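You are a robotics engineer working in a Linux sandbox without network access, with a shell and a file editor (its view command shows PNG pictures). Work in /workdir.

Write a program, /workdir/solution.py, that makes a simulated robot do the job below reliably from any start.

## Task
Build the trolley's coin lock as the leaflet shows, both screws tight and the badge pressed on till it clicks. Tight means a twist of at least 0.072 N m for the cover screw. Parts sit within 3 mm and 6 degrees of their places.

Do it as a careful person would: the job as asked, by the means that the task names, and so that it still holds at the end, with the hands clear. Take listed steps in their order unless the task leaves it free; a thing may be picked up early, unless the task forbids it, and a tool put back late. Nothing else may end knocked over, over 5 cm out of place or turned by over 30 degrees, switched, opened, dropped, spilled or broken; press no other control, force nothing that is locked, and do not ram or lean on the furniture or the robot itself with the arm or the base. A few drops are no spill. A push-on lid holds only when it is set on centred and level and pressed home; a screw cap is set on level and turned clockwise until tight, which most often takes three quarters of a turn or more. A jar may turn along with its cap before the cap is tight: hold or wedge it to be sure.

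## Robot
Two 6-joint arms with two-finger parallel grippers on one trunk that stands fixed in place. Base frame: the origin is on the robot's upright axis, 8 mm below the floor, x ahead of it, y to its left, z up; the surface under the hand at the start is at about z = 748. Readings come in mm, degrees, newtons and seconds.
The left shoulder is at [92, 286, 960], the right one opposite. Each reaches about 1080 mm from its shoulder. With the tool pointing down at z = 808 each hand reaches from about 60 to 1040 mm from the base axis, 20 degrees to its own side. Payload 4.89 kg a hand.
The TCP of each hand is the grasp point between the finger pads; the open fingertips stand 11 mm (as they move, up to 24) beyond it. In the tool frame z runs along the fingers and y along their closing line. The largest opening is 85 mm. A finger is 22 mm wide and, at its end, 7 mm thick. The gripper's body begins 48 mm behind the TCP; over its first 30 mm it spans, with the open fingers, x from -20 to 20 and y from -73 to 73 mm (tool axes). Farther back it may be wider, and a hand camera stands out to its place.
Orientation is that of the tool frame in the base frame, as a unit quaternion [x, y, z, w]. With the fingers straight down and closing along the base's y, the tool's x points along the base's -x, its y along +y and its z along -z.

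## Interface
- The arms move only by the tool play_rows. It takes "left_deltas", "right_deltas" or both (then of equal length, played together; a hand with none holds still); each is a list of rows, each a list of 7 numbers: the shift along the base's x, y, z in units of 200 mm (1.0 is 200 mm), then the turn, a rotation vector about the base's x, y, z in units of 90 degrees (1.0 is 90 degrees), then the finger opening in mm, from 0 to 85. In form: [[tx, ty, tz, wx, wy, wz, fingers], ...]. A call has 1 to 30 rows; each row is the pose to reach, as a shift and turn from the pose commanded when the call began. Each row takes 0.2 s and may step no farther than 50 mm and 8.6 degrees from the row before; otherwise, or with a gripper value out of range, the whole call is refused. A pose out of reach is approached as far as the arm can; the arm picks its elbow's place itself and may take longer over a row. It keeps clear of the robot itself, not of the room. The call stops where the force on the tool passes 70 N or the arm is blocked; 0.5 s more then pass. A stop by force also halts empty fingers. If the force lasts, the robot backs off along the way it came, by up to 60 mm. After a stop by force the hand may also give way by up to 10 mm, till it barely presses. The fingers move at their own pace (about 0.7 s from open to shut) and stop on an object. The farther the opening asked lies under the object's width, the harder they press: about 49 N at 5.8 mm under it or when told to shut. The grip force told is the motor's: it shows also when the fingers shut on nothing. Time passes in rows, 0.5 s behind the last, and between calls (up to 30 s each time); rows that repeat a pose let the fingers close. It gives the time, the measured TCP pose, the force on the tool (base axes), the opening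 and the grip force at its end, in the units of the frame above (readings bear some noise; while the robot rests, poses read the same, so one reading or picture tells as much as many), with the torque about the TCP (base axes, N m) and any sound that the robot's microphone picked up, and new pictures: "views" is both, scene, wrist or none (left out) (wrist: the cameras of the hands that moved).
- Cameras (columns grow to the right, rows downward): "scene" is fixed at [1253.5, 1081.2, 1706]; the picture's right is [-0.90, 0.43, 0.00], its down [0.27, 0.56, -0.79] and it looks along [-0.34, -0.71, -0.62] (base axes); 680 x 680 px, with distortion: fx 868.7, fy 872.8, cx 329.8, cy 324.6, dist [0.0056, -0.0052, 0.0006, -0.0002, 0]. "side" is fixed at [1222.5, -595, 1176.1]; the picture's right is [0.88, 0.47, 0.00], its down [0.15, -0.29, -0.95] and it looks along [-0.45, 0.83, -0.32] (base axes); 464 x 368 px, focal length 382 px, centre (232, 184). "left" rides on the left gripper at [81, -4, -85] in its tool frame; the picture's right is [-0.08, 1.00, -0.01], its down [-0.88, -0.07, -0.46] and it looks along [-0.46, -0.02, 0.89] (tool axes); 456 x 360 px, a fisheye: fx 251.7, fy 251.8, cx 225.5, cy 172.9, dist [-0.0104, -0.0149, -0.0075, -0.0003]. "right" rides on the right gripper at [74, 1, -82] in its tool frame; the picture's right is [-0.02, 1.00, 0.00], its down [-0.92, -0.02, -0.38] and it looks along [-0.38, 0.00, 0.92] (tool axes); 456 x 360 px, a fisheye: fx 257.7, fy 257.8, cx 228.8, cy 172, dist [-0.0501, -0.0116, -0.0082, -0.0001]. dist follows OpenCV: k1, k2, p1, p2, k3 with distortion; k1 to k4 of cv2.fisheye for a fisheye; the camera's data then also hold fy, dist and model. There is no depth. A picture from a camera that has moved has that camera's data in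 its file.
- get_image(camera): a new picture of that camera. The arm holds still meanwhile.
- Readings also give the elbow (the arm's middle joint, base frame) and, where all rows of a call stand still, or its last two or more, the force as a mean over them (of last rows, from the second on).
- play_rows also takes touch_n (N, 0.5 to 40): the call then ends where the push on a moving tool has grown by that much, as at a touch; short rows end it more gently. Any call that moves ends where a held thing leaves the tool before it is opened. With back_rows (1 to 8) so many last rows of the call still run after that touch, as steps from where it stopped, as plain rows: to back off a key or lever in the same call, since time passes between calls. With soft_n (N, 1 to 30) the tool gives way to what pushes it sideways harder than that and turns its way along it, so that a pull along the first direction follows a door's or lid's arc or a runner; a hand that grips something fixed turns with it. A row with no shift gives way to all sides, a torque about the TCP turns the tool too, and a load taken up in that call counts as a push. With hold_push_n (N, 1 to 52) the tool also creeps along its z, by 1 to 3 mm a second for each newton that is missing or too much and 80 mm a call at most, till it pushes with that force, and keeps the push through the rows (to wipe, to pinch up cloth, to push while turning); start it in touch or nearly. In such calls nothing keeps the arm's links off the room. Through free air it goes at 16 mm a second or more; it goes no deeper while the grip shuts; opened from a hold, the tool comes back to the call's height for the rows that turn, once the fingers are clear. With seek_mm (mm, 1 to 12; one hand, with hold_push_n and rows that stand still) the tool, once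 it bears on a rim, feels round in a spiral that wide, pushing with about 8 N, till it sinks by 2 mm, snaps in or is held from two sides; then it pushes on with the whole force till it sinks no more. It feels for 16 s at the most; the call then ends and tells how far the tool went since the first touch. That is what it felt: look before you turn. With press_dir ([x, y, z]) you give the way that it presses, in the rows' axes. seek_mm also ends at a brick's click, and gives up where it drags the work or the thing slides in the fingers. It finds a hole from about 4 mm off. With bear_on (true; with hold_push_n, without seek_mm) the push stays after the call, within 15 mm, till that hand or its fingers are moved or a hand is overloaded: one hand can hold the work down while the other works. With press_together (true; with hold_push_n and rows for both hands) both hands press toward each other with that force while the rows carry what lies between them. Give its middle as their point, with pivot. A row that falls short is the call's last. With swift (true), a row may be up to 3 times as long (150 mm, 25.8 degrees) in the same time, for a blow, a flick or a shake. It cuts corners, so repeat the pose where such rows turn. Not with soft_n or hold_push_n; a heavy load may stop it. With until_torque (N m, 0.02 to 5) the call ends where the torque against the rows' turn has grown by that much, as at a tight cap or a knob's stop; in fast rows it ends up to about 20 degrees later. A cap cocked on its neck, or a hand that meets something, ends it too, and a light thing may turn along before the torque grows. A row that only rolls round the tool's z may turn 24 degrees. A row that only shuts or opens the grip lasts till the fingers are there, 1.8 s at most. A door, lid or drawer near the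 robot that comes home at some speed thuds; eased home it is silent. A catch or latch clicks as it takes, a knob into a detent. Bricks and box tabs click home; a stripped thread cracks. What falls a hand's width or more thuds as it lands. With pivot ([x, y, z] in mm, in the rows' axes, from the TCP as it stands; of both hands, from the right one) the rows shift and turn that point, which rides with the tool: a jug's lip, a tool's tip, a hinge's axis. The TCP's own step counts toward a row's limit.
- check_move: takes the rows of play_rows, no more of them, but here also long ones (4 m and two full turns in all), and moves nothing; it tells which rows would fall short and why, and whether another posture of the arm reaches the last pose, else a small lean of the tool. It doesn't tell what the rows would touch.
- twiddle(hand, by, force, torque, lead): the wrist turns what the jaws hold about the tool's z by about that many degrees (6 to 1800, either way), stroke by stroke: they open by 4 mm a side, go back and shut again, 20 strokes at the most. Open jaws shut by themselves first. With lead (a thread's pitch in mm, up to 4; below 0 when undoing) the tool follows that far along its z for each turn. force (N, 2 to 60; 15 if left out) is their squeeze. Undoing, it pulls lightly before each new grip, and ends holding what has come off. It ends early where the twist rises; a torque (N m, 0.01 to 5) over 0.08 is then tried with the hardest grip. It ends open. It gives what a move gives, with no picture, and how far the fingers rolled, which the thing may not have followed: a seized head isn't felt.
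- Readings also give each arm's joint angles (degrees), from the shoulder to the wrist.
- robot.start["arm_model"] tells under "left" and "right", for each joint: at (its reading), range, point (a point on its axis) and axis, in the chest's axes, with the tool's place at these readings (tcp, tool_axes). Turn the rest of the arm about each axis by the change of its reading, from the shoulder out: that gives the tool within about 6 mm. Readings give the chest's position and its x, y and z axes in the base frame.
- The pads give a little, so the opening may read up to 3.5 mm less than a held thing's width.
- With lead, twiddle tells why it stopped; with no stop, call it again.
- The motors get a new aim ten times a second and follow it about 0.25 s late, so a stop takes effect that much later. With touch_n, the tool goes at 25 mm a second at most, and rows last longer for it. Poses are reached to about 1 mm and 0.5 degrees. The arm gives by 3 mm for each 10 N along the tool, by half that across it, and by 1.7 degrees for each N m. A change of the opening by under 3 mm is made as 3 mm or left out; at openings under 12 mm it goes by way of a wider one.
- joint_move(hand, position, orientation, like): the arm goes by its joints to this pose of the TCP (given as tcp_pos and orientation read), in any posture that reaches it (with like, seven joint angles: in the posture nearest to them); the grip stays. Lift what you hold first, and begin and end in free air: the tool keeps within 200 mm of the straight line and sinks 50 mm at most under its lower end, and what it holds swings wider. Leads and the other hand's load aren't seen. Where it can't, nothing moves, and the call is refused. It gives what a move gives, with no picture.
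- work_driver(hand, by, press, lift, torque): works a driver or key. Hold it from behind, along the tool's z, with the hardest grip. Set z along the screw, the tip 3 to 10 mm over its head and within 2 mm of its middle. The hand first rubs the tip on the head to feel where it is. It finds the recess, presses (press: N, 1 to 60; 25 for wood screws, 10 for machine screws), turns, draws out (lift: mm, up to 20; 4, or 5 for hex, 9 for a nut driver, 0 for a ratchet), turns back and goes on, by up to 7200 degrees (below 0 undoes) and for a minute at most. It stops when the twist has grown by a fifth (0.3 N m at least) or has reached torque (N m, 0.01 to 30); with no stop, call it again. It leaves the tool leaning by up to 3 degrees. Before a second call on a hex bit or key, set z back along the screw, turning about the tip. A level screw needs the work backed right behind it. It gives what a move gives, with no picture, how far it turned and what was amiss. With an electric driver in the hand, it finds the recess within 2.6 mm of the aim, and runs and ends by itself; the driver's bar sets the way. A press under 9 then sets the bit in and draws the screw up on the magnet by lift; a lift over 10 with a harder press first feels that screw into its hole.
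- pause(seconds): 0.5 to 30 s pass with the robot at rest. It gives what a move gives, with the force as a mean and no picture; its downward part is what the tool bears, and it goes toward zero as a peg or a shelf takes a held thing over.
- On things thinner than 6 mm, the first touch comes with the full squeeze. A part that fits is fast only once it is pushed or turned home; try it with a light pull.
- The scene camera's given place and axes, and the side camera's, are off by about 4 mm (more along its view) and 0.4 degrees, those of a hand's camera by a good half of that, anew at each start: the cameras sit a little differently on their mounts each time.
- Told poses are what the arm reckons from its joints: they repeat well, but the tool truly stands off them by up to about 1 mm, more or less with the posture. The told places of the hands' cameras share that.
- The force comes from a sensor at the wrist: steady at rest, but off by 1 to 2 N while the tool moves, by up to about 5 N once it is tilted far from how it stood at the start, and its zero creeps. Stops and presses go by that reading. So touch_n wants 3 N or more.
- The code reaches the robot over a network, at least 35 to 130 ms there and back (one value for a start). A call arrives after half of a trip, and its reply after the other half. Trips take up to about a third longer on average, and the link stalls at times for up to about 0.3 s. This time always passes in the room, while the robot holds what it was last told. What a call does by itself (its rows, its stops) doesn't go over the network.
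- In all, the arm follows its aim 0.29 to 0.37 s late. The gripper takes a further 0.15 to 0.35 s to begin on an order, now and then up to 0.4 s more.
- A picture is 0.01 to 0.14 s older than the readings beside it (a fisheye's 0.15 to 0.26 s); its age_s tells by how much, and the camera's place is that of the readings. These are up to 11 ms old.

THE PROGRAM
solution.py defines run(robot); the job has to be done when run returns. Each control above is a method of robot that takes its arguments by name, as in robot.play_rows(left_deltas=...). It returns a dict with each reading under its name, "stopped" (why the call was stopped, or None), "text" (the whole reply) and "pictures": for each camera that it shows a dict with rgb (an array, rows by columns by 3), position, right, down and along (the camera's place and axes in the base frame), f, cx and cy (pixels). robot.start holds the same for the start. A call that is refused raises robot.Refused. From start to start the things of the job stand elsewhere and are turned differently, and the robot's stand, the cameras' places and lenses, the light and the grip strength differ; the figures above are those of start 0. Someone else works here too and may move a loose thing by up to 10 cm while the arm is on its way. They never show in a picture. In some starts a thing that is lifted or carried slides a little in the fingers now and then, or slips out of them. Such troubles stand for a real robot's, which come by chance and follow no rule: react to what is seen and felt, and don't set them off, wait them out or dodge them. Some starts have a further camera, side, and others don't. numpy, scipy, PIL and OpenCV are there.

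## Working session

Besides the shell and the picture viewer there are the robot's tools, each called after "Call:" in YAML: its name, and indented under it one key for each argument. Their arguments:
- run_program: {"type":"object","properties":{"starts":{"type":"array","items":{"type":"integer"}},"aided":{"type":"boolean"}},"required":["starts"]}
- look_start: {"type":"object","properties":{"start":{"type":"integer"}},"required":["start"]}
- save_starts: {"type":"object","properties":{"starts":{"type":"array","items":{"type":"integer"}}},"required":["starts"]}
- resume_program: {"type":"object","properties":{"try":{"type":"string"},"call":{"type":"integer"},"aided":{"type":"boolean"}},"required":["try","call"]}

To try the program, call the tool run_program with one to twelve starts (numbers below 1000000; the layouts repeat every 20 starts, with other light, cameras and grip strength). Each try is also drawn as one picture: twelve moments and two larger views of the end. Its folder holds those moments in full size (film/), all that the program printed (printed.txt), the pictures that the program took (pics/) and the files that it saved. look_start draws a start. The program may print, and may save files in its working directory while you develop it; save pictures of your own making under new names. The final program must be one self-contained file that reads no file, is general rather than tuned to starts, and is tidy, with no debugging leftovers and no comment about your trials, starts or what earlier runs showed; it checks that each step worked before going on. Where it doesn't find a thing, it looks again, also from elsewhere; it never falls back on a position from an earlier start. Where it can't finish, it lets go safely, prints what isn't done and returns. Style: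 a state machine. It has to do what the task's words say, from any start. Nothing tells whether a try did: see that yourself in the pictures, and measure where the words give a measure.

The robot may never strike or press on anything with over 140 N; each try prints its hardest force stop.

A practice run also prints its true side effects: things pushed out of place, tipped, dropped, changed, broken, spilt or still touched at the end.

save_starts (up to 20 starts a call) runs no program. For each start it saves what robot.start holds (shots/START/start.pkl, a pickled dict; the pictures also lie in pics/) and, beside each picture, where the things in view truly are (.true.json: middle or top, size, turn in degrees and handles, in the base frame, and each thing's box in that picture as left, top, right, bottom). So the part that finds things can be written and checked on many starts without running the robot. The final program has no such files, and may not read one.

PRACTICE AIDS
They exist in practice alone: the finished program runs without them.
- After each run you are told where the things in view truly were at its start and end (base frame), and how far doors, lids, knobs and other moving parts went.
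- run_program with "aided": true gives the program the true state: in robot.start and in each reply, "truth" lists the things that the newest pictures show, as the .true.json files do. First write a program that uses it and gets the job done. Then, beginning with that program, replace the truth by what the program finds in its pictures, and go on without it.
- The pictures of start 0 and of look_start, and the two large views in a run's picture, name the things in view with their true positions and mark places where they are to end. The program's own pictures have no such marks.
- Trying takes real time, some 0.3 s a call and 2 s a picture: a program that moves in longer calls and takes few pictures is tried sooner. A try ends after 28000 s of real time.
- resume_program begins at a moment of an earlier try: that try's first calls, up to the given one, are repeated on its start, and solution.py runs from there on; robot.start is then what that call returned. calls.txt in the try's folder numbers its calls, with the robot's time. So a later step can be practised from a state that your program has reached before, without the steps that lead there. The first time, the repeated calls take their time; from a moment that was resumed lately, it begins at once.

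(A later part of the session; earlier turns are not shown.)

Call:
run_program:
  starts: [72,84,81,76,60,66,67,83,70,85,88,89]
  aided: true

```text
start 72: the program ran to its end; ended at 954 s after 397 calls; force stops 0; side effects: none; picture: runs/029_start72/film.png
truly, at the start (base frame, mm): coin drawer middle [1018.0, -88.0, 746.0], turned 94.0 degrees; locking slide middle [929.0, -153.0, 746.0], turned 124.0 degrees; chain anchor middle [794.0, 464.0, 746.0], turned -179.0 degrees; pawl buffer middle [882.0, 294.0, 749.0], turned 95.0 degrees; pawl middle [744.0, -50.0, 743.0], turned 77.0 degrees; pawl buffer middle [878.0, 339.0, 749.0], turned 95.0 degrees; pawl middle [836.0, -146.0, 743.0], turned -68.0 degrees; guide plate middle [830.0, -243.0, 743.0], turned 72.0 degrees; lock cover middle [795.0, 283.0, 752.0], turned 74.0 degrees; cover screw middle [890.0, 204.0, 758.0], turned 95.0 degrees; cover screw middle [886.0, 249.0, 758.0], turned 95.0 degrees; coin badge middle [752.0, -129.0, 744.0], turned -161.0 degrees; electric cross screwdriver middle [723.0, 398.0, 897.0], turned 95.0 degrees; way bar (green end pushed in: it drives in; red: o middle [728.0, 398.0, 847.0], slid to 5.0 (shut -5.0, open 5.0); leaflet middle [574.0, -68.0, 881.0], turned 100.0 degrees; cross screwdriver middle [713.0, 482.0, 839.0], turned 95.0 degrees
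truly, at the end (base frame, mm): coin drawer middle [833.0, 89.0, 801.0], turned 95.0 degrees; locking slide middle [778.0, 84.0, 801.0], turned 95.0 degrees; chain anchor middle [734.0, 80.0, 801.0], turned 95.0 degrees; pawl middle [777.0, 71.0, 803.0], turned 95.0 degrees; pawl middle [775.0, 96.0, 803.0], turned 96.0 degrees; guide plate middle [776.0, 84.0, 814.0], turned 95.0 degrees; lock cover middle [790.0, 85.0, 812.0], turned 95.0 degrees; cover screw middle [805.0, 106.0, 810.0], turned -9.0 degrees; cover screw middle [808.0, 66.0, 810.0], turned -26.0 degrees; coin badge middle [764.0, 83.0, 828.0], turned 95.0 degrees; electric cross screwdriver middle [720.0, 395.0, 897.0], turned 77.0 degrees; stock carton middle [575.0, -467.0, 791.0], turned 93.0 degrees; cross screwdriver middle [713.0, 482.0, 839.0], turned 95.0 degrees; way bar (green end pushed in: it drives in; red: o middle [726.0, 395.0, 847.0], slid to 5.0 (shut -5.0, open 5.0); stock carton middle [507.0, 567.0, 777.0], turned 132.0 degrees; electric cross screwdriver shaft middle [721.0, 397.0, 793.0], turned to -3829.2 degrees (shut 0.0, open 360.0)
truly, parts that move: way bar (green end pushed in: it drives in; red: o slides from -5 (shut) to 5 (open) mm: 5 at the start, 5 to 5 on the way, 5 at the end; electric cross screwdriver shaft turns from 0 (shut) to 360 (open) degrees: 0 at the start, -3829.2 to 0 on the way, -3829.2 at the end
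Trouble: what the right hand held slipped out
Trouble: the pawl wasn't gripped

start 84: the program ran to its end; ended at 985 s after 407 calls; force stops 0; side effects: none; picture: runs/029_start84/film.png
truly, at the start (base frame, mm): coin drawer middle [767.0, -278.0, 743.0], turned 69.0 degrees; locking slide middle [824.0, -218.0, 743.0], turned 88.0 degrees; chain anchor middle [866.0, -396.0, 743.0], turned 113.0 degrees; pawl buffer middle [922.0, 145.0, 747.0], turned 84.0 degrees; pawl middle [770.0, -235.0, 741.0], turned 71.0 degrees; pawl buffer middle [927.0, 189.0, 747.0], turned 84.0 degrees; pawl middle [889.0, -172.0, 741.0], turned 114.0 degrees; guide plate middle [862.0, -300.0, 741.0], turned 130.0 degrees; lock cover middle [747.0, 190.0, 749.0], turned 51.0 degrees; cover screw middle [912.0, 55.0, 755.0], turned 84.0 degrees; cover screw middle [917.0, 100.0, 755.0], turned 84.0 degrees; coin badge middle [1022.0, 232.0, 741.0], turned 85.0 degrees; leaflet middle [584.0, -163.0, 862.0], turned 85.0 degrees; electric cross screwdriver middle [787.0, 278.0, 895.0], turned 84.0 degrees; way bar (green end pushed in: it drives in; red: o middle [792.0, 277.0, 844.0], slid to 5.0 (shut -5.0, open 5.0); cross screwdriver middle [795.0, 363.0, 837.0], turned 84.0 degrees
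truly, at the end (base frame, mm): coin drawer middle [834.0, -47.0, 798.0], turned 84.0 degrees; locking slide middle [779.0, -40.0, 798.0], turned -96.0 degrees; chain anchor middle [735.0, -35.0, 798.0], turned 84.0 degrees; pawl middle [775.0, -53.0, 801.0], turned 84.0 degrees; pawl middle [779.0, -28.0, 801.0], turned 83.0 degrees; guide plate middle [777.0, -40.0, 811.0], turned 84.0 degrees; lock cover middle [791.0, -42.0, 809.0], turned 84.0 degrees; cover screw middle [810.0, -24.0, 807.0], turned -31.0 degrees; cover screw middle [805.0, -64.0, 807.0], turned -85.0 degrees; coin badge middle [765.0, -39.0, 826.0], turned 84.0 degrees; stock carton middle [500.0, -533.0, 791.0], turned 82.0 degrees; stock carton middle [582.0, 483.0, 779.0], turned 99.0 degrees; electric cross screwdriver middle [788.0, 278.0, 895.0], turned 84.0 degrees; cross screwdriver middle [795.0, 363.0, 837.0], turned 84.0 degrees; leaflet middle [584.0, -163.0, 862.0], turned 85.0 degrees
truly, parts that move: way bar (green end pushed in: it drives in; red: o slides from -5 (shut) to 5 (open) mm: 5 at the start, 5 to 5 on the way, 5 at the end; electric cross screwdriver shaft turns from 0 (shut) to 360 (open) degrees: 0 at the start, -3872.3 to 0 on the way, -3872.3 at the end
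Trouble: what the right hand held slipped out
Trouble: what the right hand held slipped out

start 81: the program ran to its end; ended at 1062 s after 464 calls; force stops 0; side effects: none; picture: runs/029_start81/film.png
truly, at the start (base frame, mm): coin drawer middle [894.0, 43.0, 742.0], turned 69.0 degrees; locking slide middle [816.0, 45.0, 742.0], turned -47.0 degrees; chain anchor middle [1014.0, -37.0, 742.0], turned 74.0 degrees; pawl buffer middle [840.0, 408.0, 746.0], turned 102.0 degrees; pawl middle [937.0, -61.0, 740.0], turned -80.0 degrees; pawl buffer middle [830.0, 452.0, 746.0], turned 102.0 degrees; pawl middle [824.0, -67.0, 740.0], turned 94.0 degrees; guide plate middle [780.0, -149.0, 740.0], turned 124.0 degrees; lock cover middle [618.0, 386.0, 749.0], turned 104.0 degrees; cover screw middle [858.0, 320.0, 755.0], turned 102.0 degrees; cover screw middle [849.0, 364.0, 755.0], turned 102.0 degrees; coin badge middle [941.0, 494.0, 740.0], turned 131.0 degrees; electric cross screwdriver middle [670.0, 492.0, 894.0], turned 102.0 degrees; way bar (green end pushed in: it drives in; red: o middle [674.0, 493.0, 843.0], slid to 5.0 (shut -5.0, open 5.0); cross screwdriver middle [650.0, 575.0, 836.0], turned 102.0 degrees; electric cross screwdriver shaft middle [669.0, 492.0, 790.0], turned to 0.0 degrees (shut 0.0, open 360.0)
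truly, at the end (base frame, mm): coin drawer middle [816.0, 198.0, 797.0], turned 102.0 degrees; locking slide middle [762.0, 187.0, 797.0], turned -78.0 degrees; chain anchor middle [718.0, 178.0, 797.0], turned 102.0 degrees; pawl middle [763.0, 174.0, 800.0], turned 102.0 degrees; pawl middle [757.0, 199.0, 800.0], turned 102.0 degrees; guide plate middle [759.0, 187.0, 810.0], turned 102.0 degrees; lock cover middle [773.0, 189.0, 809.0], turned 102.0 degrees; cover screw middle [786.0, 213.0, 807.0], turned -19.0 degrees; cover screw middle [794.0, 173.0, 807.0], turned -15.0 degrees; coin badge middle [748.0, 184.0, 825.0], turned 102.0 degrees; electric cross screwdriver middle [671.0, 493.0, 894.0], turned 101.0 degrees; cross screwdriver middle [650.0, 575.0, 836.0], turned 102.0 degrees; way bar (green end pushed in: it drives in; red: o middle [675.0, 493.0, 843.0], slid to 5.0 (shut -5.0, open 5.0); electric cross screwdriver shaft middle [669.0, 492.0, 790.0], turned to -3892.0 degrees (shut 0.0, open 360.0); stock carton middle [681.0, -355.0, 789.0], turned 154.0 degrees; stock carton middle [443.0, 627.0, 776.0], turned 138.0 degrees
truly, parts that move: way bar (green end pushed in: it drives in; red: o slides from -5 (shut) to 5 (open) mm: 5 at the start, 5 to 5 on the way, 5 at the end; electric cross screwdriver shaft turns from 0 (shut) to 360 (open) degrees: 0 at the start, -3892 to 0 on the way, -3892 at the end
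Trouble: what the left hand held slipped out

start 76: the program ran to its end; ended at 811 s after 330 calls; force stops 0; side effects: none; picture: runs/029_start76/film.png
truly, at the start (base frame, mm): coin drawer middle [907.0, -189.0, 750.0], turned 98.0 degrees; locking slide middle [803.0, -317.0, 750.0], turned 84.0 degrees; chain anchor middle [825.0, -398.0, 750.0], turned 67.0 degrees; pawl buffer middle [919.0, 116.0, 754.0], turned 82.0 degrees; pawl middle [738.0, -212.0, 748.0], turned 45.0 degrees; pawl buffer middle [925.0, 161.0, 754.0], turned 82.0 degrees; pawl middle [714.0, -250.0, 748.0], turned 116.0 degrees; guide plate middle [746.0, -354.0, 748.0], turned 51.0 degrees; lock cover middle [688.0, 140.0, 757.0], turned 62.0 degrees; cover screw middle [906.0, 27.0, 762.0], turned 82.0 degrees; cover screw middle [912.0, 72.0, 762.0], turned 82.0 degrees; coin badge middle [864.0, 165.0, 748.0], turned 72.0 degrees; leaflet middle [518.0, -223.0, 866.0], turned 80.0 degrees; electric cross screwdriver middle [789.0, 254.0, 902.0], turned 82.0 degrees; way bar (green end pushed in: it drives in; red: o middle [793.0, 254.0, 851.0], slid to 5.0 (shut -5.0, open 5.0); cross screwdriver middle [799.0, 339.0, 844.0], turned 82.0 degrees
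truly, at the end (base frame, mm): coin drawer middle [823.0, -72.0, 805.0], turned 82.0 degrees; locking slide middle [769.0, -63.0, 805.0], turned -99.0 degrees; chain anchor middle [725.0, -57.0, 805.0], turned 82.0 degrees; pawl middle [769.0, -51.0, 808.0], turned 82.0 degrees; pawl buffer middle [760.0, -41.0, 806.0], turned 81.0 degrees; pawl middle [765.0, -75.0, 808.0], turned 81.0 degrees; guide plate middle [767.0, -63.0, 818.0], turned 82.0 degrees; lock cover middle [781.0, -66.0, 817.0], turned 82.0 degrees; cover screw middle [800.0, -48.0, 815.0], turned -15.0 degrees; cover screw middle [795.0, -88.0, 815.0], turned -111.0 degrees; coin badge middle [755.0, -62.0, 833.0], turned 81.0 degrees; stock carton middle [470.0, -533.0, 801.0], turned 77.0 degrees; leaflet middle [518.0, -223.0, 866.0], turned 80.0 degrees; stock carton middle [632.0, 465.0, 783.0], turned 73.0 degrees; electric cross screwdriver middle [788.0, 254.0, 902.0], turned 82.0 degrees; cross screwdriver middle [799.0, 339.0, 844.0], turned 82.0 degrees
truly, parts that move: way bar (green end pushed in: it drives in; red: o slides from -5 (shut) to 5 (open) mm: 5 at the start, 5 to 5 on the way, 5 at the end; electric cross screwdriver shaft turns from 0 (shut) to 360 (open) degrees: 0 at the start, -3900.1 to 0 on the way, -3900.1 at the end
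Trouble: the screw didn't come tight (the bit climbs out: the screw is home, or wants a harder push)

start 60: the program ran to its end; ended at 1000 s after 449 calls; force stops 0; side effects: none; picture: runs/029_start60/film.png
truly, at the start (base frame, mm): coin drawer middle [959.0, 123.0, 755.0], turned 57.0 degrees; locking slide middle [974.0, 72.0, 755.0], turned 84.0 degrees; chain anchor middle [937.0, -58.0, 755.0], turned 61.0 degrees; pawl buffer middle [827.0, 401.0, 759.0], turned 100.0 degrees; pawl middle [882.0, 110.0, 753.0], turned 105.0 degrees; pawl buffer middle [819.0, 445.0, 759.0], turned 100.0 degrees; pawl middle [724.0, 0.0, 753.0], turned 93.0 degrees; guide plate middle [834.0, -32.0, 753.0], turned 130.0 degrees; lock cover middle [695.0, 397.0, 762.0], turned 112.0 degrees; cover screw middle [844.0, 313.0, 767.0], turned 100.0 degrees; cover screw middle [835.0, 357.0, 767.0], turned 100.0 degrees; coin badge middle [912.0, 429.0, 753.0], turned 130.0 degrees; electric cross screwdriver middle [659.0, 490.0, 907.0], turned 100.0 degrees; way bar (green end pushed in: it drives in; red: o middle [664.0, 490.0, 856.0], slid to 5.0 (shut -5.0, open 5.0); leaflet middle [561.0, -4.0, 886.0], turned 105.0 degrees; cross screwdriver middle [642.0, 573.0, 849.0], turned 100.0 degrees
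truly, at the end (base frame, mm): coin drawer middle [798.0, 193.0, 810.0], turned 101.0 degrees; locking slide middle [744.0, 182.0, 810.0], turned -79.0 degrees; chain anchor middle [700.0, 174.0, 810.0], turned 101.0 degrees; pawl middle [739.0, 194.0, 813.0], turned 101.0 degrees; pawl middle [744.0, 170.0, 813.0], turned 100.0 degrees; guide plate middle [741.0, 182.0, 823.0], turned 101.0 degrees; lock cover middle [755.0, 184.0, 822.0], turned 100.0 degrees; cover screw middle [768.0, 207.0, 820.0], turned -22.0 degrees; cover screw middle [776.0, 168.0, 820.0], turned -22.0 degrees; coin badge middle [730.0, 179.0, 839.0], turned 100.0 degrees; electric cross screwdriver middle [655.0, 490.0, 907.0], turned 101.0 degrees; way bar (green end pushed in: it drives in; red: o middle [661.0, 491.0, 856.0], slid to 5.0 (shut -5.0, open 5.0); cross screwdriver middle [642.0, 573.0, 849.0], turned 100.0 degrees; stock carton middle [585.0, -382.0, 803.0], turned 100.0 degrees; electric cross screwdriver shaft middle [658.0, 490.0, 803.0], turned to -4078.4 degrees (shut 0.0, open 360.0); stock carton middle [455.0, 620.0, 791.0], turned 121.0 degrees
truly, parts that move: way bar (green end pushed in: it drives in; red: o slides from -5 (shut) to 5 (open) mm: 5 at the start, 5 to 5 on the way, 5 at the end; electric cross screwdriver shaft turns from 0 (shut) to 360 (open) degrees: 0 at the start, -4078.4 to 0 on the way, -4078.4 at the end
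Trouble: the badge didn't click
Trouble: the badge didn't click
Trouble: the badge didn't click
Trouble: the badge didn't click
Trouble: the badge didn't click
Trouble: the badge didn't click
Trouble: the badge didn't click
Trouble: the badge didn't click
Not done: press the badge on

start 66: the program ran to its end; ended at 834 s after 366 calls; force stops 0; side effects: none; picture: runs/029_start66/film.png
truly, at the start (base frame, mm): coin drawer middle [976.0, -20.0, 752.0], turned 100.0 degrees; locking slide middle [988.0, -81.0, 752.0], turned 95.0 degrees; chain anchor middle [889.0, -151.0, 752.0], turned 101.0 degrees; pawl buffer middle [883.0, 292.0, 755.0], turned 93.0 degrees; pawl middle [792.0, -95.0, 749.0], turned 114.0 degrees; pawl buffer middle [881.0, 337.0, 755.0], turned 93.0 degrees; pawl middle [886.0, -192.0, 749.0], turned 89.0 degrees; guide plate middle [818.0, -187.0, 749.0], turned 115.0 degrees; lock cover middle [642.0, 224.0, 758.0], turned 114.0 degrees; cover screw middle [889.0, 202.0, 764.0], turned 93.0 degrees; cover screw middle [886.0, 247.0, 764.0], turned 93.0 degrees; coin badge middle [870.0, 390.0, 750.0], turned 74.0 degrees; electric cross screwdriver middle [728.0, 401.0, 903.0], turned 93.0 degrees; leaflet middle [598.0, -66.0, 873.0], turned 106.0 degrees; way bar (green end pushed in: it drives in; red: o middle [733.0, 401.0, 853.0], slid to 5.0 (shut -5.0, open 5.0); cross screwdriver middle [721.0, 486.0, 845.0], turned 93.0 degrees
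truly, at the end (base frame, mm): coin drawer middle [828.0, 89.0, 807.0], turned 93.0 degrees; locking slide middle [773.0, 86.0, 807.0], turned -87.0 degrees; chain anchor middle [729.0, 83.0, 807.0], turned 93.0 degrees; pawl middle [771.0, 73.0, 809.0], turned 93.0 degrees; pawl buffer middle [760.0, 106.0, 807.0], turned 170.0 degrees; pawl middle [770.0, 99.0, 809.0], turned 91.0 degrees; guide plate middle [771.0, 86.0, 820.0], turned 93.0 degrees; lock cover middle [785.0, 86.0, 818.0], turned 93.0 degrees; cover screw middle [801.0, 107.0, 816.0], turned -29.0 degrees; cover screw middle [803.0, 67.0, 816.0], turned -28.0 degrees; coin badge middle [759.0, 85.0, 834.0], turned 92.0 degrees; electric cross screwdriver middle [729.0, 401.0, 903.0], turned 93.0 degrees; stock carton middle [567.0, -445.0, 798.0], turned 84.0 degrees; cross screwdriver middle [721.0, 486.0, 845.0], turned 93.0 degrees; stock carton middle [490.0, 555.0, 786.0], turned 98.0 degrees; way bar (green end pushed in: it drives in; red: o middle [733.0, 401.0, 853.0], slid to 5.0 (shut -5.0, open 5.0)
truly, parts that move: way bar (green end pushed in: it drives in; red: o slides from -5 (shut) to 5 (open) mm: 5 at the start, 5 to 5 on the way, 5 at the end; electric cross screwdriver shaft turns from 0 (shut) to 360 (open) degrees: 0 at the start, -3904.5 to 0 on the way, -3904.5 at the end

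start 67: the program ran to its end; ended at 1093 s after 481 calls; force stops 0; side effects: none; picture: runs/029_start67/film.png
truly, at the start (base frame, mm): coin drawer middle [726.0, -245.0, 738.0], turned 89.0 degrees; locking slide middle [799.0, -302.0, 738.0], turned 92.0 degrees; chain anchor middle [950.0, -333.0, 738.0], turned 67.0 degrees; pawl buffer middle [896.0, 143.0, 741.0], turned 85.0 degrees; pawl middle [817.0, -180.0, 736.0], turned 98.0 degrees; pawl buffer middle [899.0, 188.0, 741.0], turned 85.0 degrees; pawl middle [748.0, -191.0, 736.0], turned 109.0 degrees; guide plate middle [753.0, -377.0, 735.0], turned 75.0 degrees; lock cover middle [731.0, 169.0, 744.0], turned 77.0 degrees; cover screw middle [888.0, 53.0, 750.0], turned 85.0 degrees; cover screw middle [892.0, 98.0, 750.0], turned 85.0 degrees; coin badge middle [1021.0, 196.0, 736.0], turned 95.0 degrees; electric cross screwdriver middle [757.0, 272.0, 889.0], turned 85.0 degrees; way bar (green end pushed in: it drives in; red: o middle [761.0, 272.0, 839.0], slid to 5.0 (shut -5.0, open 5.0); cross screwdriver middle [761.0, 357.0, 831.0], turned 85.0 degrees; leaflet middle [521.0, -91.0, 866.0], turned 85.0 degrees
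truly, at the end (base frame, mm): coin drawer middle [813.0, -51.0, 793.0], turned 85.0 degrees; locking slide middle [758.0, -47.0, 793.0], turned 85.0 degrees; chain anchor middle [714.0, -43.0, 793.0], turned 85.0 degrees; pawl buffer middle [744.0, -67.0, 793.0], turned 146.0 degrees; pawl middle [757.0, -34.0, 796.0], turned 86.0 degrees; pawl buffer middle [747.0, -25.0, 793.0], turned 161.0 degrees; guide plate middle [756.0, -46.0, 806.0], turned 85.0 degrees; lock cover middle [770.0, -47.0, 804.0], turned 85.0 degrees; cover screw middle [785.0, -69.0, 802.0], turned 68.0 degrees; cover screw middle [788.0, -29.0, 802.0], turned -17.0 degrees; coin badge middle [744.0, -45.0, 821.0], turned 85.0 degrees; stock carton middle [448.0, -551.0, 784.0], turned 90.0 degrees; stock carton middle [570.0, 484.0, 769.0], turned 60.0 degrees; electric cross screwdriver middle [757.0, 269.0, 889.0], turned 85.0 degrees; cross screwdriver middle [761.0, 357.0, 831.0], turned 85.0 degrees; way bar (green end pushed in: it drives in; red: o middle [761.0, 270.0, 839.0], slid to 5.0 (shut -5.0, open 5.0)
truly, parts that move: way bar (green end pushed in: it drives in; red: o slides from -5 (shut) to 5 (open) mm: 5 at the start, 5 to 5 on the way, 5 at the end; electric cross screwdriver shaft turns from 0 (shut) to 360 (open) degrees: 0 at the start, -3898.8 to 0 on the way, -3898.8 at the end
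Trouble: the cover screw doesn't sit in its place
Trouble: there is no way to take the cover screw
Trouble: the cover screw doesn't sit in its place

start 83: the program ran to its end; ended at 514 s after 247 calls; force stops 0; side effects: none; picture: runs/029_start83/film.png
truly, at the start (base frame, mm): coin drawer middle [1004.0, -11.0, 755.0], turned 117.0 degrees; locking slide middle [896.0, -157.0, 755.0], turned 60.0 degrees; chain anchor middle [988.0, -202.0, 755.0], turned 72.0 degrees; pawl buffer middle [892.0, 238.0, 758.0], turned 91.0 degrees; pawl middle [790.0, -108.0, 752.0], turned 105.0 degrees; pawl buffer middle [891.0, 283.0, 758.0], turned 91.0 degrees; pawl middle [861.0, -214.0, 752.0], turned 72.0 degrees; guide plate middle [799.0, -317.0, 752.0], turned 74.0 degrees; lock cover middle [649.0, 248.0, 761.0], turned 96.0 degrees; cover screw middle [894.0, 148.0, 767.0], turned 91.0 degrees; cover screw middle [893.0, 193.0, 767.0], turned 91.0 degrees; coin badge middle [976.0, 346.0, 753.0], turned 70.0 degrees; electric cross screwdriver middle [741.0, 353.0, 906.0], turned 91.0 degrees; stock carton middle [556.0, -428.0, 801.0], turned 37.0 degrees; way bar (green end pushed in: it drives in; red: o middle [745.0, 353.0, 856.0], slid to 5.0 (shut -5.0, open 5.0); leaflet middle [594.0, -50.0, 884.0], turned 100.0 degrees
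truly, at the end (base frame, mm): coin drawer middle [1002.0, 0.0, 755.0], turned 142.0 degrees; locking slide middle [774.0, 35.0, 810.0], turned -89.0 degrees; chain anchor middle [729.0, 35.0, 810.0], turned 91.0 degrees; pawl buffer middle [762.0, 14.0, 810.0], turned 165.0 degrees; pawl middle [772.0, 23.0, 812.0], turned 91.0 degrees; pawl buffer middle [761.0, 57.0, 810.0], turned 166.0 degrees; pawl middle [772.0, 48.0, 812.0], turned 91.0 degrees; guide plate middle [772.0, 36.0, 823.0], turned 90.0 degrees; lock cover middle [649.0, 248.0, 761.0], turned 96.0 degrees; cover screw middle [894.0, 148.0, 767.0], turned 91.0 degrees; cover screw middle [893.0, 193.0, 767.0], turned 91.0 degrees; coin badge middle [976.0, 346.0, 753.0], turned 70.0 degrees; stock carton middle [554.0, -426.0, 801.0], turned 38.0 degrees; electric cross screwdriver middle [741.0, 353.0, 906.0], turned 91.0 degrees; stock carton middle [550.0, 486.0, 786.0], turned 116.0 degrees; cross screwdriver middle [737.0, 438.0, 848.0], turned 91.0 degrees
truly, parts that move: way bar (green end pushed in: it drives in; red: o slides from -5 (shut) to 5 (open) mm: 5 at the start, 5 to 5 on the way, 5 at the end; electric cross screwdriver shaft turns from 0 (shut) to 360 (open) degrees: 0 at the start, 0 to 0 on the way, 0 at the end
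Trouble: the right arm was stopped (stopped in row 4 (right hand): the arm was blocked; the commanded pose is now the measured one)
Trouble: the right arm was stopped (stopped in row 3 (right hand): the arm was blocked (forearm on something outside); the commanded pose is now the measured one)
Trouble: the right arm was stopped (stopped in row 4 (right hand): the arm was blocked (forearm on something outside); the commanded pose is now the measured one)
Trouble: the right arm was stopped (stopped in row 3 (right hand): the arm was blocked (forearm on something outside); the commanded pose is now the measured one)
Trouble: the right arm was stopped (stopped in row 4 (right hand): the arm was blocked (forearm on something outside); the commanded pose is now the measured one)
Trouble: the right arm was stopped (stopped in row 4 (right hand): the arm was blocked (forearm on something outside); the commanded pose is now the measured one)
Trouble: the right arm was stopped (stopped in row 4 (right hand): the arm was blocked; the commanded pose is now the measured one)
Trouble: the right arm was stopped (stopped in row 4 (right hand): the arm was blocked; the commanded pose is now the measured one)
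Not done: seat the coin drawer, seat the lock cover, seat the cover screw, seat the cover screw, seat the coin badge, tighten a cover screw, tighten a cover screw, press the badge on

start 70: the program ran to its end; ended at 934 s after 423 calls; force stops 0; side effects: none; picture: runs/029_start70/film.png
truly, at the start (base frame, mm): coin drawer middle [878.0, -229.0, 747.0], turned 61.0 degrees; locking slide middle [982.0, -228.0, 747.0], turned 51.0 degrees; chain anchor middle [808.0, -374.0, 747.0], turned 71.0 degrees; pawl buffer middle [903.0, 129.0, 750.0], turned 83.0 degrees; pawl middle [781.0, -239.0, 745.0], turned 89.0 degrees; pawl buffer middle [908.0, 173.0, 750.0], turned 83.0 degrees; pawl middle [784.0, -301.0, 745.0], turned 91.0 degrees; guide plate middle [953.0, 275.0, 744.0], turned 91.0 degrees; lock cover middle [687.0, 157.0, 753.0], turned 93.0 degrees; cover screw middle [892.0, 39.0, 759.0], turned 83.0 degrees; cover screw middle [897.0, 84.0, 759.0], turned 83.0 degrees; coin badge middle [724.0, -423.0, 745.0], turned 8.0 degrees; stock carton middle [488.0, -496.0, 794.0], turned 72.0 degrees; leaflet middle [586.0, -102.0, 873.0], turned 86.0 degrees; electric cross screwdriver middle [769.0, 263.0, 898.0], turned 83.0 degrees; way bar (green end pushed in: it drives in; red: o middle [773.0, 262.0, 848.0], slid to 5.0 (shut -5.0, open 5.0)
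truly, at the end (base frame, mm): coin drawer middle [814.0, -62.0, 802.0], turned 83.0 degrees; locking slide middle [758.0, -55.0, 802.0], turned -97.0 degrees; chain anchor middle [715.0, -51.0, 802.0], turned 83.0 degrees; pawl buffer middle [743.0, -75.0, 802.0], turned 144.0 degrees; pawl middle [754.0, -68.0, 805.0], turned 83.0 degrees; pawl buffer middle [749.0, -33.0, 802.0], turned 144.0 degrees; pawl middle [758.0, -43.0, 805.0], turned 83.0 degrees; guide plate middle [756.0, -56.0, 815.0], turned 83.0 degrees; lock cover middle [770.0, -57.0, 813.0], turned 83.0 degrees; cover screw middle [785.0, -79.0, 811.0], turned -29.0 degrees; cover screw middle [789.0, -39.0, 811.0], turned 150.0 degrees; coin badge middle [744.0, -54.0, 829.0], turned 83.0 degrees; stock carton middle [488.0, -496.0, 794.0], turned 72.0 degrees; stock carton middle [611.0, 476.0, 779.0], turned 91.0 degrees; electric cross screwdriver middle [768.0, 264.0, 898.0], turned 83.0 degrees; cross screwdriver middle [776.0, 347.0, 840.0], turned 83.0 degrees
truly, parts that move: way bar (green end pushed in: it drives in; red: o slides from -5 (shut) to 5 (open) mm: 5 at the start, 5 to 5 on the way, 5 at the end; electric cross screwdriver shaft turns from 0 (shut) to 360 (open) degrees: 0 at the start, -3906.2 to 0 on the way, -3906.2 at the end
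Trouble: what the left hand held slipped out
Trouble: what the left hand held slipped out
Trouble: what the left hand held slipped out

start 85: the program ran to its end; ended at 758 s after 340 calls; force stops 0; side effects: none; picture: runs/029_start85/film.png
truly, at the start (base frame, mm): coin drawer middle [871.0, -27.0, 752.0], turned 51.0 degrees; locking slide middle [662.0, -147.0, 752.0], turned -112.0 degrees; chain anchor middle [827.0, 471.0, 752.0], turned -156.0 degrees; pawl buffer middle [834.0, 369.0, 756.0], turned 99.0 degrees; pawl middle [796.0, -17.0, 750.0], turned 56.0 degrees; pawl buffer middle [827.0, 414.0, 756.0], turned 99.0 degrees; pawl middle [850.0, 59.0, 750.0], turned -71.0 degrees; guide plate middle [912.0, -224.0, 750.0], turned 79.0 degrees; lock cover middle [718.0, 354.0, 759.0], turned 102.0 degrees; cover screw middle [848.0, 281.0, 765.0], turned 99.0 degrees; cover screw middle [841.0, 325.0, 765.0], turned 99.0 degrees; coin badge middle [771.0, -88.0, 750.0], turned -174.0 degrees; electric cross screwdriver middle [668.0, 461.0, 904.0], turned 99.0 degrees; way bar (green end pushed in: it drives in; red: o middle [672.0, 462.0, 853.0], slid to 5.0 (shut -5.0, open 5.0); cross screwdriver middle [652.0, 545.0, 846.0], turned 99.0 degrees; electric cross screwdriver shaft middle [667.0, 461.0, 800.0], turned to 0.0 degrees (shut 0.0, open 360.0)
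truly, at the end (base frame, mm): coin drawer middle [801.0, 161.0, 807.0], turned 99.0 degrees; locking slide middle [746.0, 152.0, 807.0], turned 99.0 degrees; chain anchor middle [703.0, 145.0, 807.0], turned 99.0 degrees; pawl middle [742.0, 165.0, 810.0], turned 99.0 degrees; pawl middle [746.0, 139.0, 810.0], turned 99.0 degrees; guide plate middle [744.0, 151.0, 820.0], turned 99.0 degrees; lock cover middle [758.0, 154.0, 819.0], turned 99.0 degrees; cover screw middle [771.0, 177.0, 821.0], turned 83.0 degrees; cover screw middle [797.0, -27.0, 748.0], turned 111.0 degrees; coin badge middle [771.0, -88.0, 750.0], turned -174.0 degrees; electric cross screwdriver middle [668.0, 461.0, 904.0], turned 99.0 degrees; cross screwdriver middle [652.0, 545.0, 846.0], turned 99.0 degrees; way bar (green end pushed in: it drives in; red: o middle [672.0, 462.0, 853.0], slid to 5.0 (shut -5.0, open 5.0); stock carton middle [643.0, -354.0, 802.0], turned 146.0 degrees; electric cross screwdriver shaft middle [667.0, 461.0, 800.0], turned to 0.0 degrees (shut 0.0, open 360.0); stock carton middle [442.0, 604.0, 783.0], turned 76.0 degrees
truly, parts that move: way bar (green end pushed in: it drives in; red: o slides from -5 (shut) to 5 (open) mm: 5 at the start, 5 to 5 on the way, 5 at the end; electric cross screwdriver shaft turns from 0 (shut) to 360 (open) degrees: 0 at the start, 0 to 0 on the way, 0 at the end
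Trouble: the guide plate wasn't gripped
Trouble: the cover screw doesn't sit in its place
Trouble: the fingers met something beside the cover screw
Trouble: the right arm was stopped (stopped in row 3 (right hand): the arm was blocked (forearm on something outside); the commanded pose is now the measured one)
Trouble: the right arm was stopped (stopped in row 3 (right hand): the arm was blocked (forearm on something outside); the commanded pose is now the measured one)
Trouble: the right arm was stopped (stopped in row 3 (right hand): the arm was blocked (forearm on something outside); the commanded pose is now the measured one)
Trouble: the right arm was stopped (stopped in row 3 (right hand): the arm was blocked (forearm on something outside); the commanded pose is now the measured one)
Trouble: the right arm was stopped (stopped in row 3 (right hand): the arm was blocked (forearm on something outside); the commanded pose is now the measured one)
Trouble: the right arm was stopped (stopped in row 3 (right hand): the arm was blocked (forearm on something outside); the commanded pose is now the measured one)
Not done: seat the cover screw, seat the coin badge, tighten a cover screw, tighten a cover screw, press the badge on

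start 88: the program ran to its end; ended at 776 s after 347 calls; force stops 0; side effects: none; picture: runs/029_start88/film.png
truly, at the start (base frame, mm): coin drawer middle [824.0, 50.0, 755.0], turned 113.0 degrees; locking slide middle [853.0, 556.0, 755.0], turned 170.0 degrees; chain anchor middle [919.0, -63.0, 755.0], turned 129.0 degrees; pawl buffer middle [816.0, 422.0, 758.0], turned 85.0 degrees; pawl middle [741.0, 53.0, 753.0], turned 103.0 degrees; pawl buffer middle [805.0, 465.0, 758.0], turned 104.0 degrees; pawl middle [875.0, 116.0, 753.0], turned 73.0 degrees; guide plate middle [939.0, 16.0, 752.0], turned 83.0 degrees; lock cover middle [686.0, 370.0, 761.0], turned 105.0 degrees; cover screw middle [838.0, 334.0, 767.0], turned 104.0 degrees; cover screw middle [827.0, 378.0, 767.0], turned 104.0 degrees; coin badge middle [787.0, -36.0, 753.0], turned 28.0 degrees; electric cross screwdriver middle [643.0, 499.0, 906.0], turned 104.0 degrees; leaflet middle [538.0, 147.0, 874.0], turned 111.0 degrees; way bar (green end pushed in: it drives in; red: o middle [647.0, 500.0, 856.0], slid to 5.0 (shut -5.0, open 5.0); cross screwdriver middle [620.0, 581.0, 848.0], turned 104.0 degrees
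truly, at the end (base frame, mm): coin drawer middle [800.0, 211.0, 810.0], turned 104.0 degrees; locking slide middle [746.0, 198.0, 810.0], turned -76.0 degrees; chain anchor middle [703.0, 187.0, 810.0], turned 104.0 degrees; pawl middle [747.0, 185.0, 813.0], turned 104.0 degrees; pawl buffer middle [739.0, 174.0, 810.0], turned 179.0 degrees; pawl middle [740.0, 209.0, 813.0], turned 104.0 degrees; guide plate middle [743.0, 197.0, 823.0], turned 104.0 degrees; lock cover middle [757.0, 200.0, 821.0], turned 104.0 degrees; cover screw middle [769.0, 224.0, 819.0], turned -4.0 degrees; cover screw middle [779.0, 185.0, 819.0], turned -8.0 degrees; coin badge middle [732.0, 194.0, 838.0], turned 104.0 degrees; electric cross screwdriver middle [644.0, 499.0, 906.0], turned 104.0 degrees; cross screwdriver middle [620.0, 581.0, 848.0], turned 104.0 degrees; way bar (green end pushed in: it drives in; red: o middle [648.0, 501.0, 856.0], slid to 5.0 (shut -5.0, open 5.0); electric cross screwdriver shaft middle [642.0, 499.0, 803.0], turned to -3974.6 degrees (shut 0.0, open 360.0); stock carton middle [643.0, -318.0, 802.0], turned 87.0 degrees
truly, parts that move: way bar (green end pushed in: it drives in; red: o slides from -5 (shut) to 5 (open) mm: 5 at the start, 5 to 5 on the way, 5 at the end; electric cross screwdriver shaft turns from 0 (shut) to 360 (open) degrees: 0 at the start, -3974.6 to 0 on the way, -3974.6 at the end

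start 89: the program ran to its end; ended at 741 s after 324 calls; force stops 0; side effects: none; picture: runs/029_start89/film.png
truly, at the start (base frame, mm): coin drawer middle [910.0, -215.0, 756.0], turned 78.0 degrees; locking slide middle [824.0, -133.0, 756.0], turned -54.0 degrees; chain anchor middle [836.0, -327.0, 756.0], turned 83.0 degrees; pawl buffer middle [891.0, 228.0, 759.0], turned 90.0 degrees; pawl middle [887.0, -279.0, 753.0], turned -62.0 degrees; pawl buffer middle [891.0, 273.0, 759.0], turned 90.0 degrees; pawl middle [705.0, -168.0, 753.0], turned 83.0 degrees; guide plate middle [975.0, 346.0, 753.0], turned 117.0 degrees; lock cover middle [744.0, 206.0, 762.0], turned 82.0 degrees; cover screw middle [892.0, 138.0, 768.0], turned 90.0 degrees; cover screw middle [892.0, 183.0, 768.0], turned 90.0 degrees; coin badge middle [793.0, -265.0, 754.0], turned -157.0 degrees; leaflet middle [539.0, 43.0, 887.0], turned 90.0 degrees; electric cross screwdriver middle [741.0, 345.0, 907.0], turned 90.0 degrees; way bar (green end pushed in: it drives in; red: o middle [746.0, 345.0, 857.0], slid to 5.0 (shut -5.0, open 5.0); stock carton middle [560.0, -481.0, 807.0], turned 135.0 degrees
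truly, at the end (base frame, mm): coin drawer middle [826.0, 27.0, 811.0], turned 90.0 degrees; locking slide middle [771.0, 27.0, 811.0], turned -89.0 degrees; chain anchor middle [727.0, 27.0, 811.0], turned 91.0 degrees; pawl buffer middle [759.0, 6.0, 811.0], turned 165.0 degrees; pawl middle [769.0, 40.0, 813.0], turned 91.0 degrees; pawl buffer middle [759.0, 48.0, 811.0], turned 165.0 degrees; pawl middle [769.0, 14.0, 813.0], turned 91.0 degrees; guide plate middle [769.0, 27.0, 824.0], turned 90.0 degrees; lock cover middle [782.0, 28.0, 822.0], turned 90.0 degrees; cover screw middle [800.0, 48.0, 820.0], turned -7.0 degrees; cover screw middle [800.0, 8.0, 820.0], turned -32.0 degrees; coin badge middle [756.0, 28.0, 838.0], turned 91.0 degrees; stock carton middle [560.0, -481.0, 807.0], turned 135.0 degrees; electric cross screwdriver middle [739.0, 348.0, 907.0], turned 84.0 degrees; cross screwdriver middle [738.0, 430.0, 849.0], turned 90.0 degrees; stock carton middle [550.0, 525.0, 785.0], turned 62.0 degrees
truly, parts that move: way bar (green end pushed in: it drives in; red: o slides from -5 (shut) to 5 (open) mm: 5 at the start, 5 to 5 on the way, 5 at the end; electric cross screwdriver shaft turns from 0 (shut) to 360 (open) degrees: 0 at the start, -3841.2 to 0 on the way, -3841.2 at the end
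```

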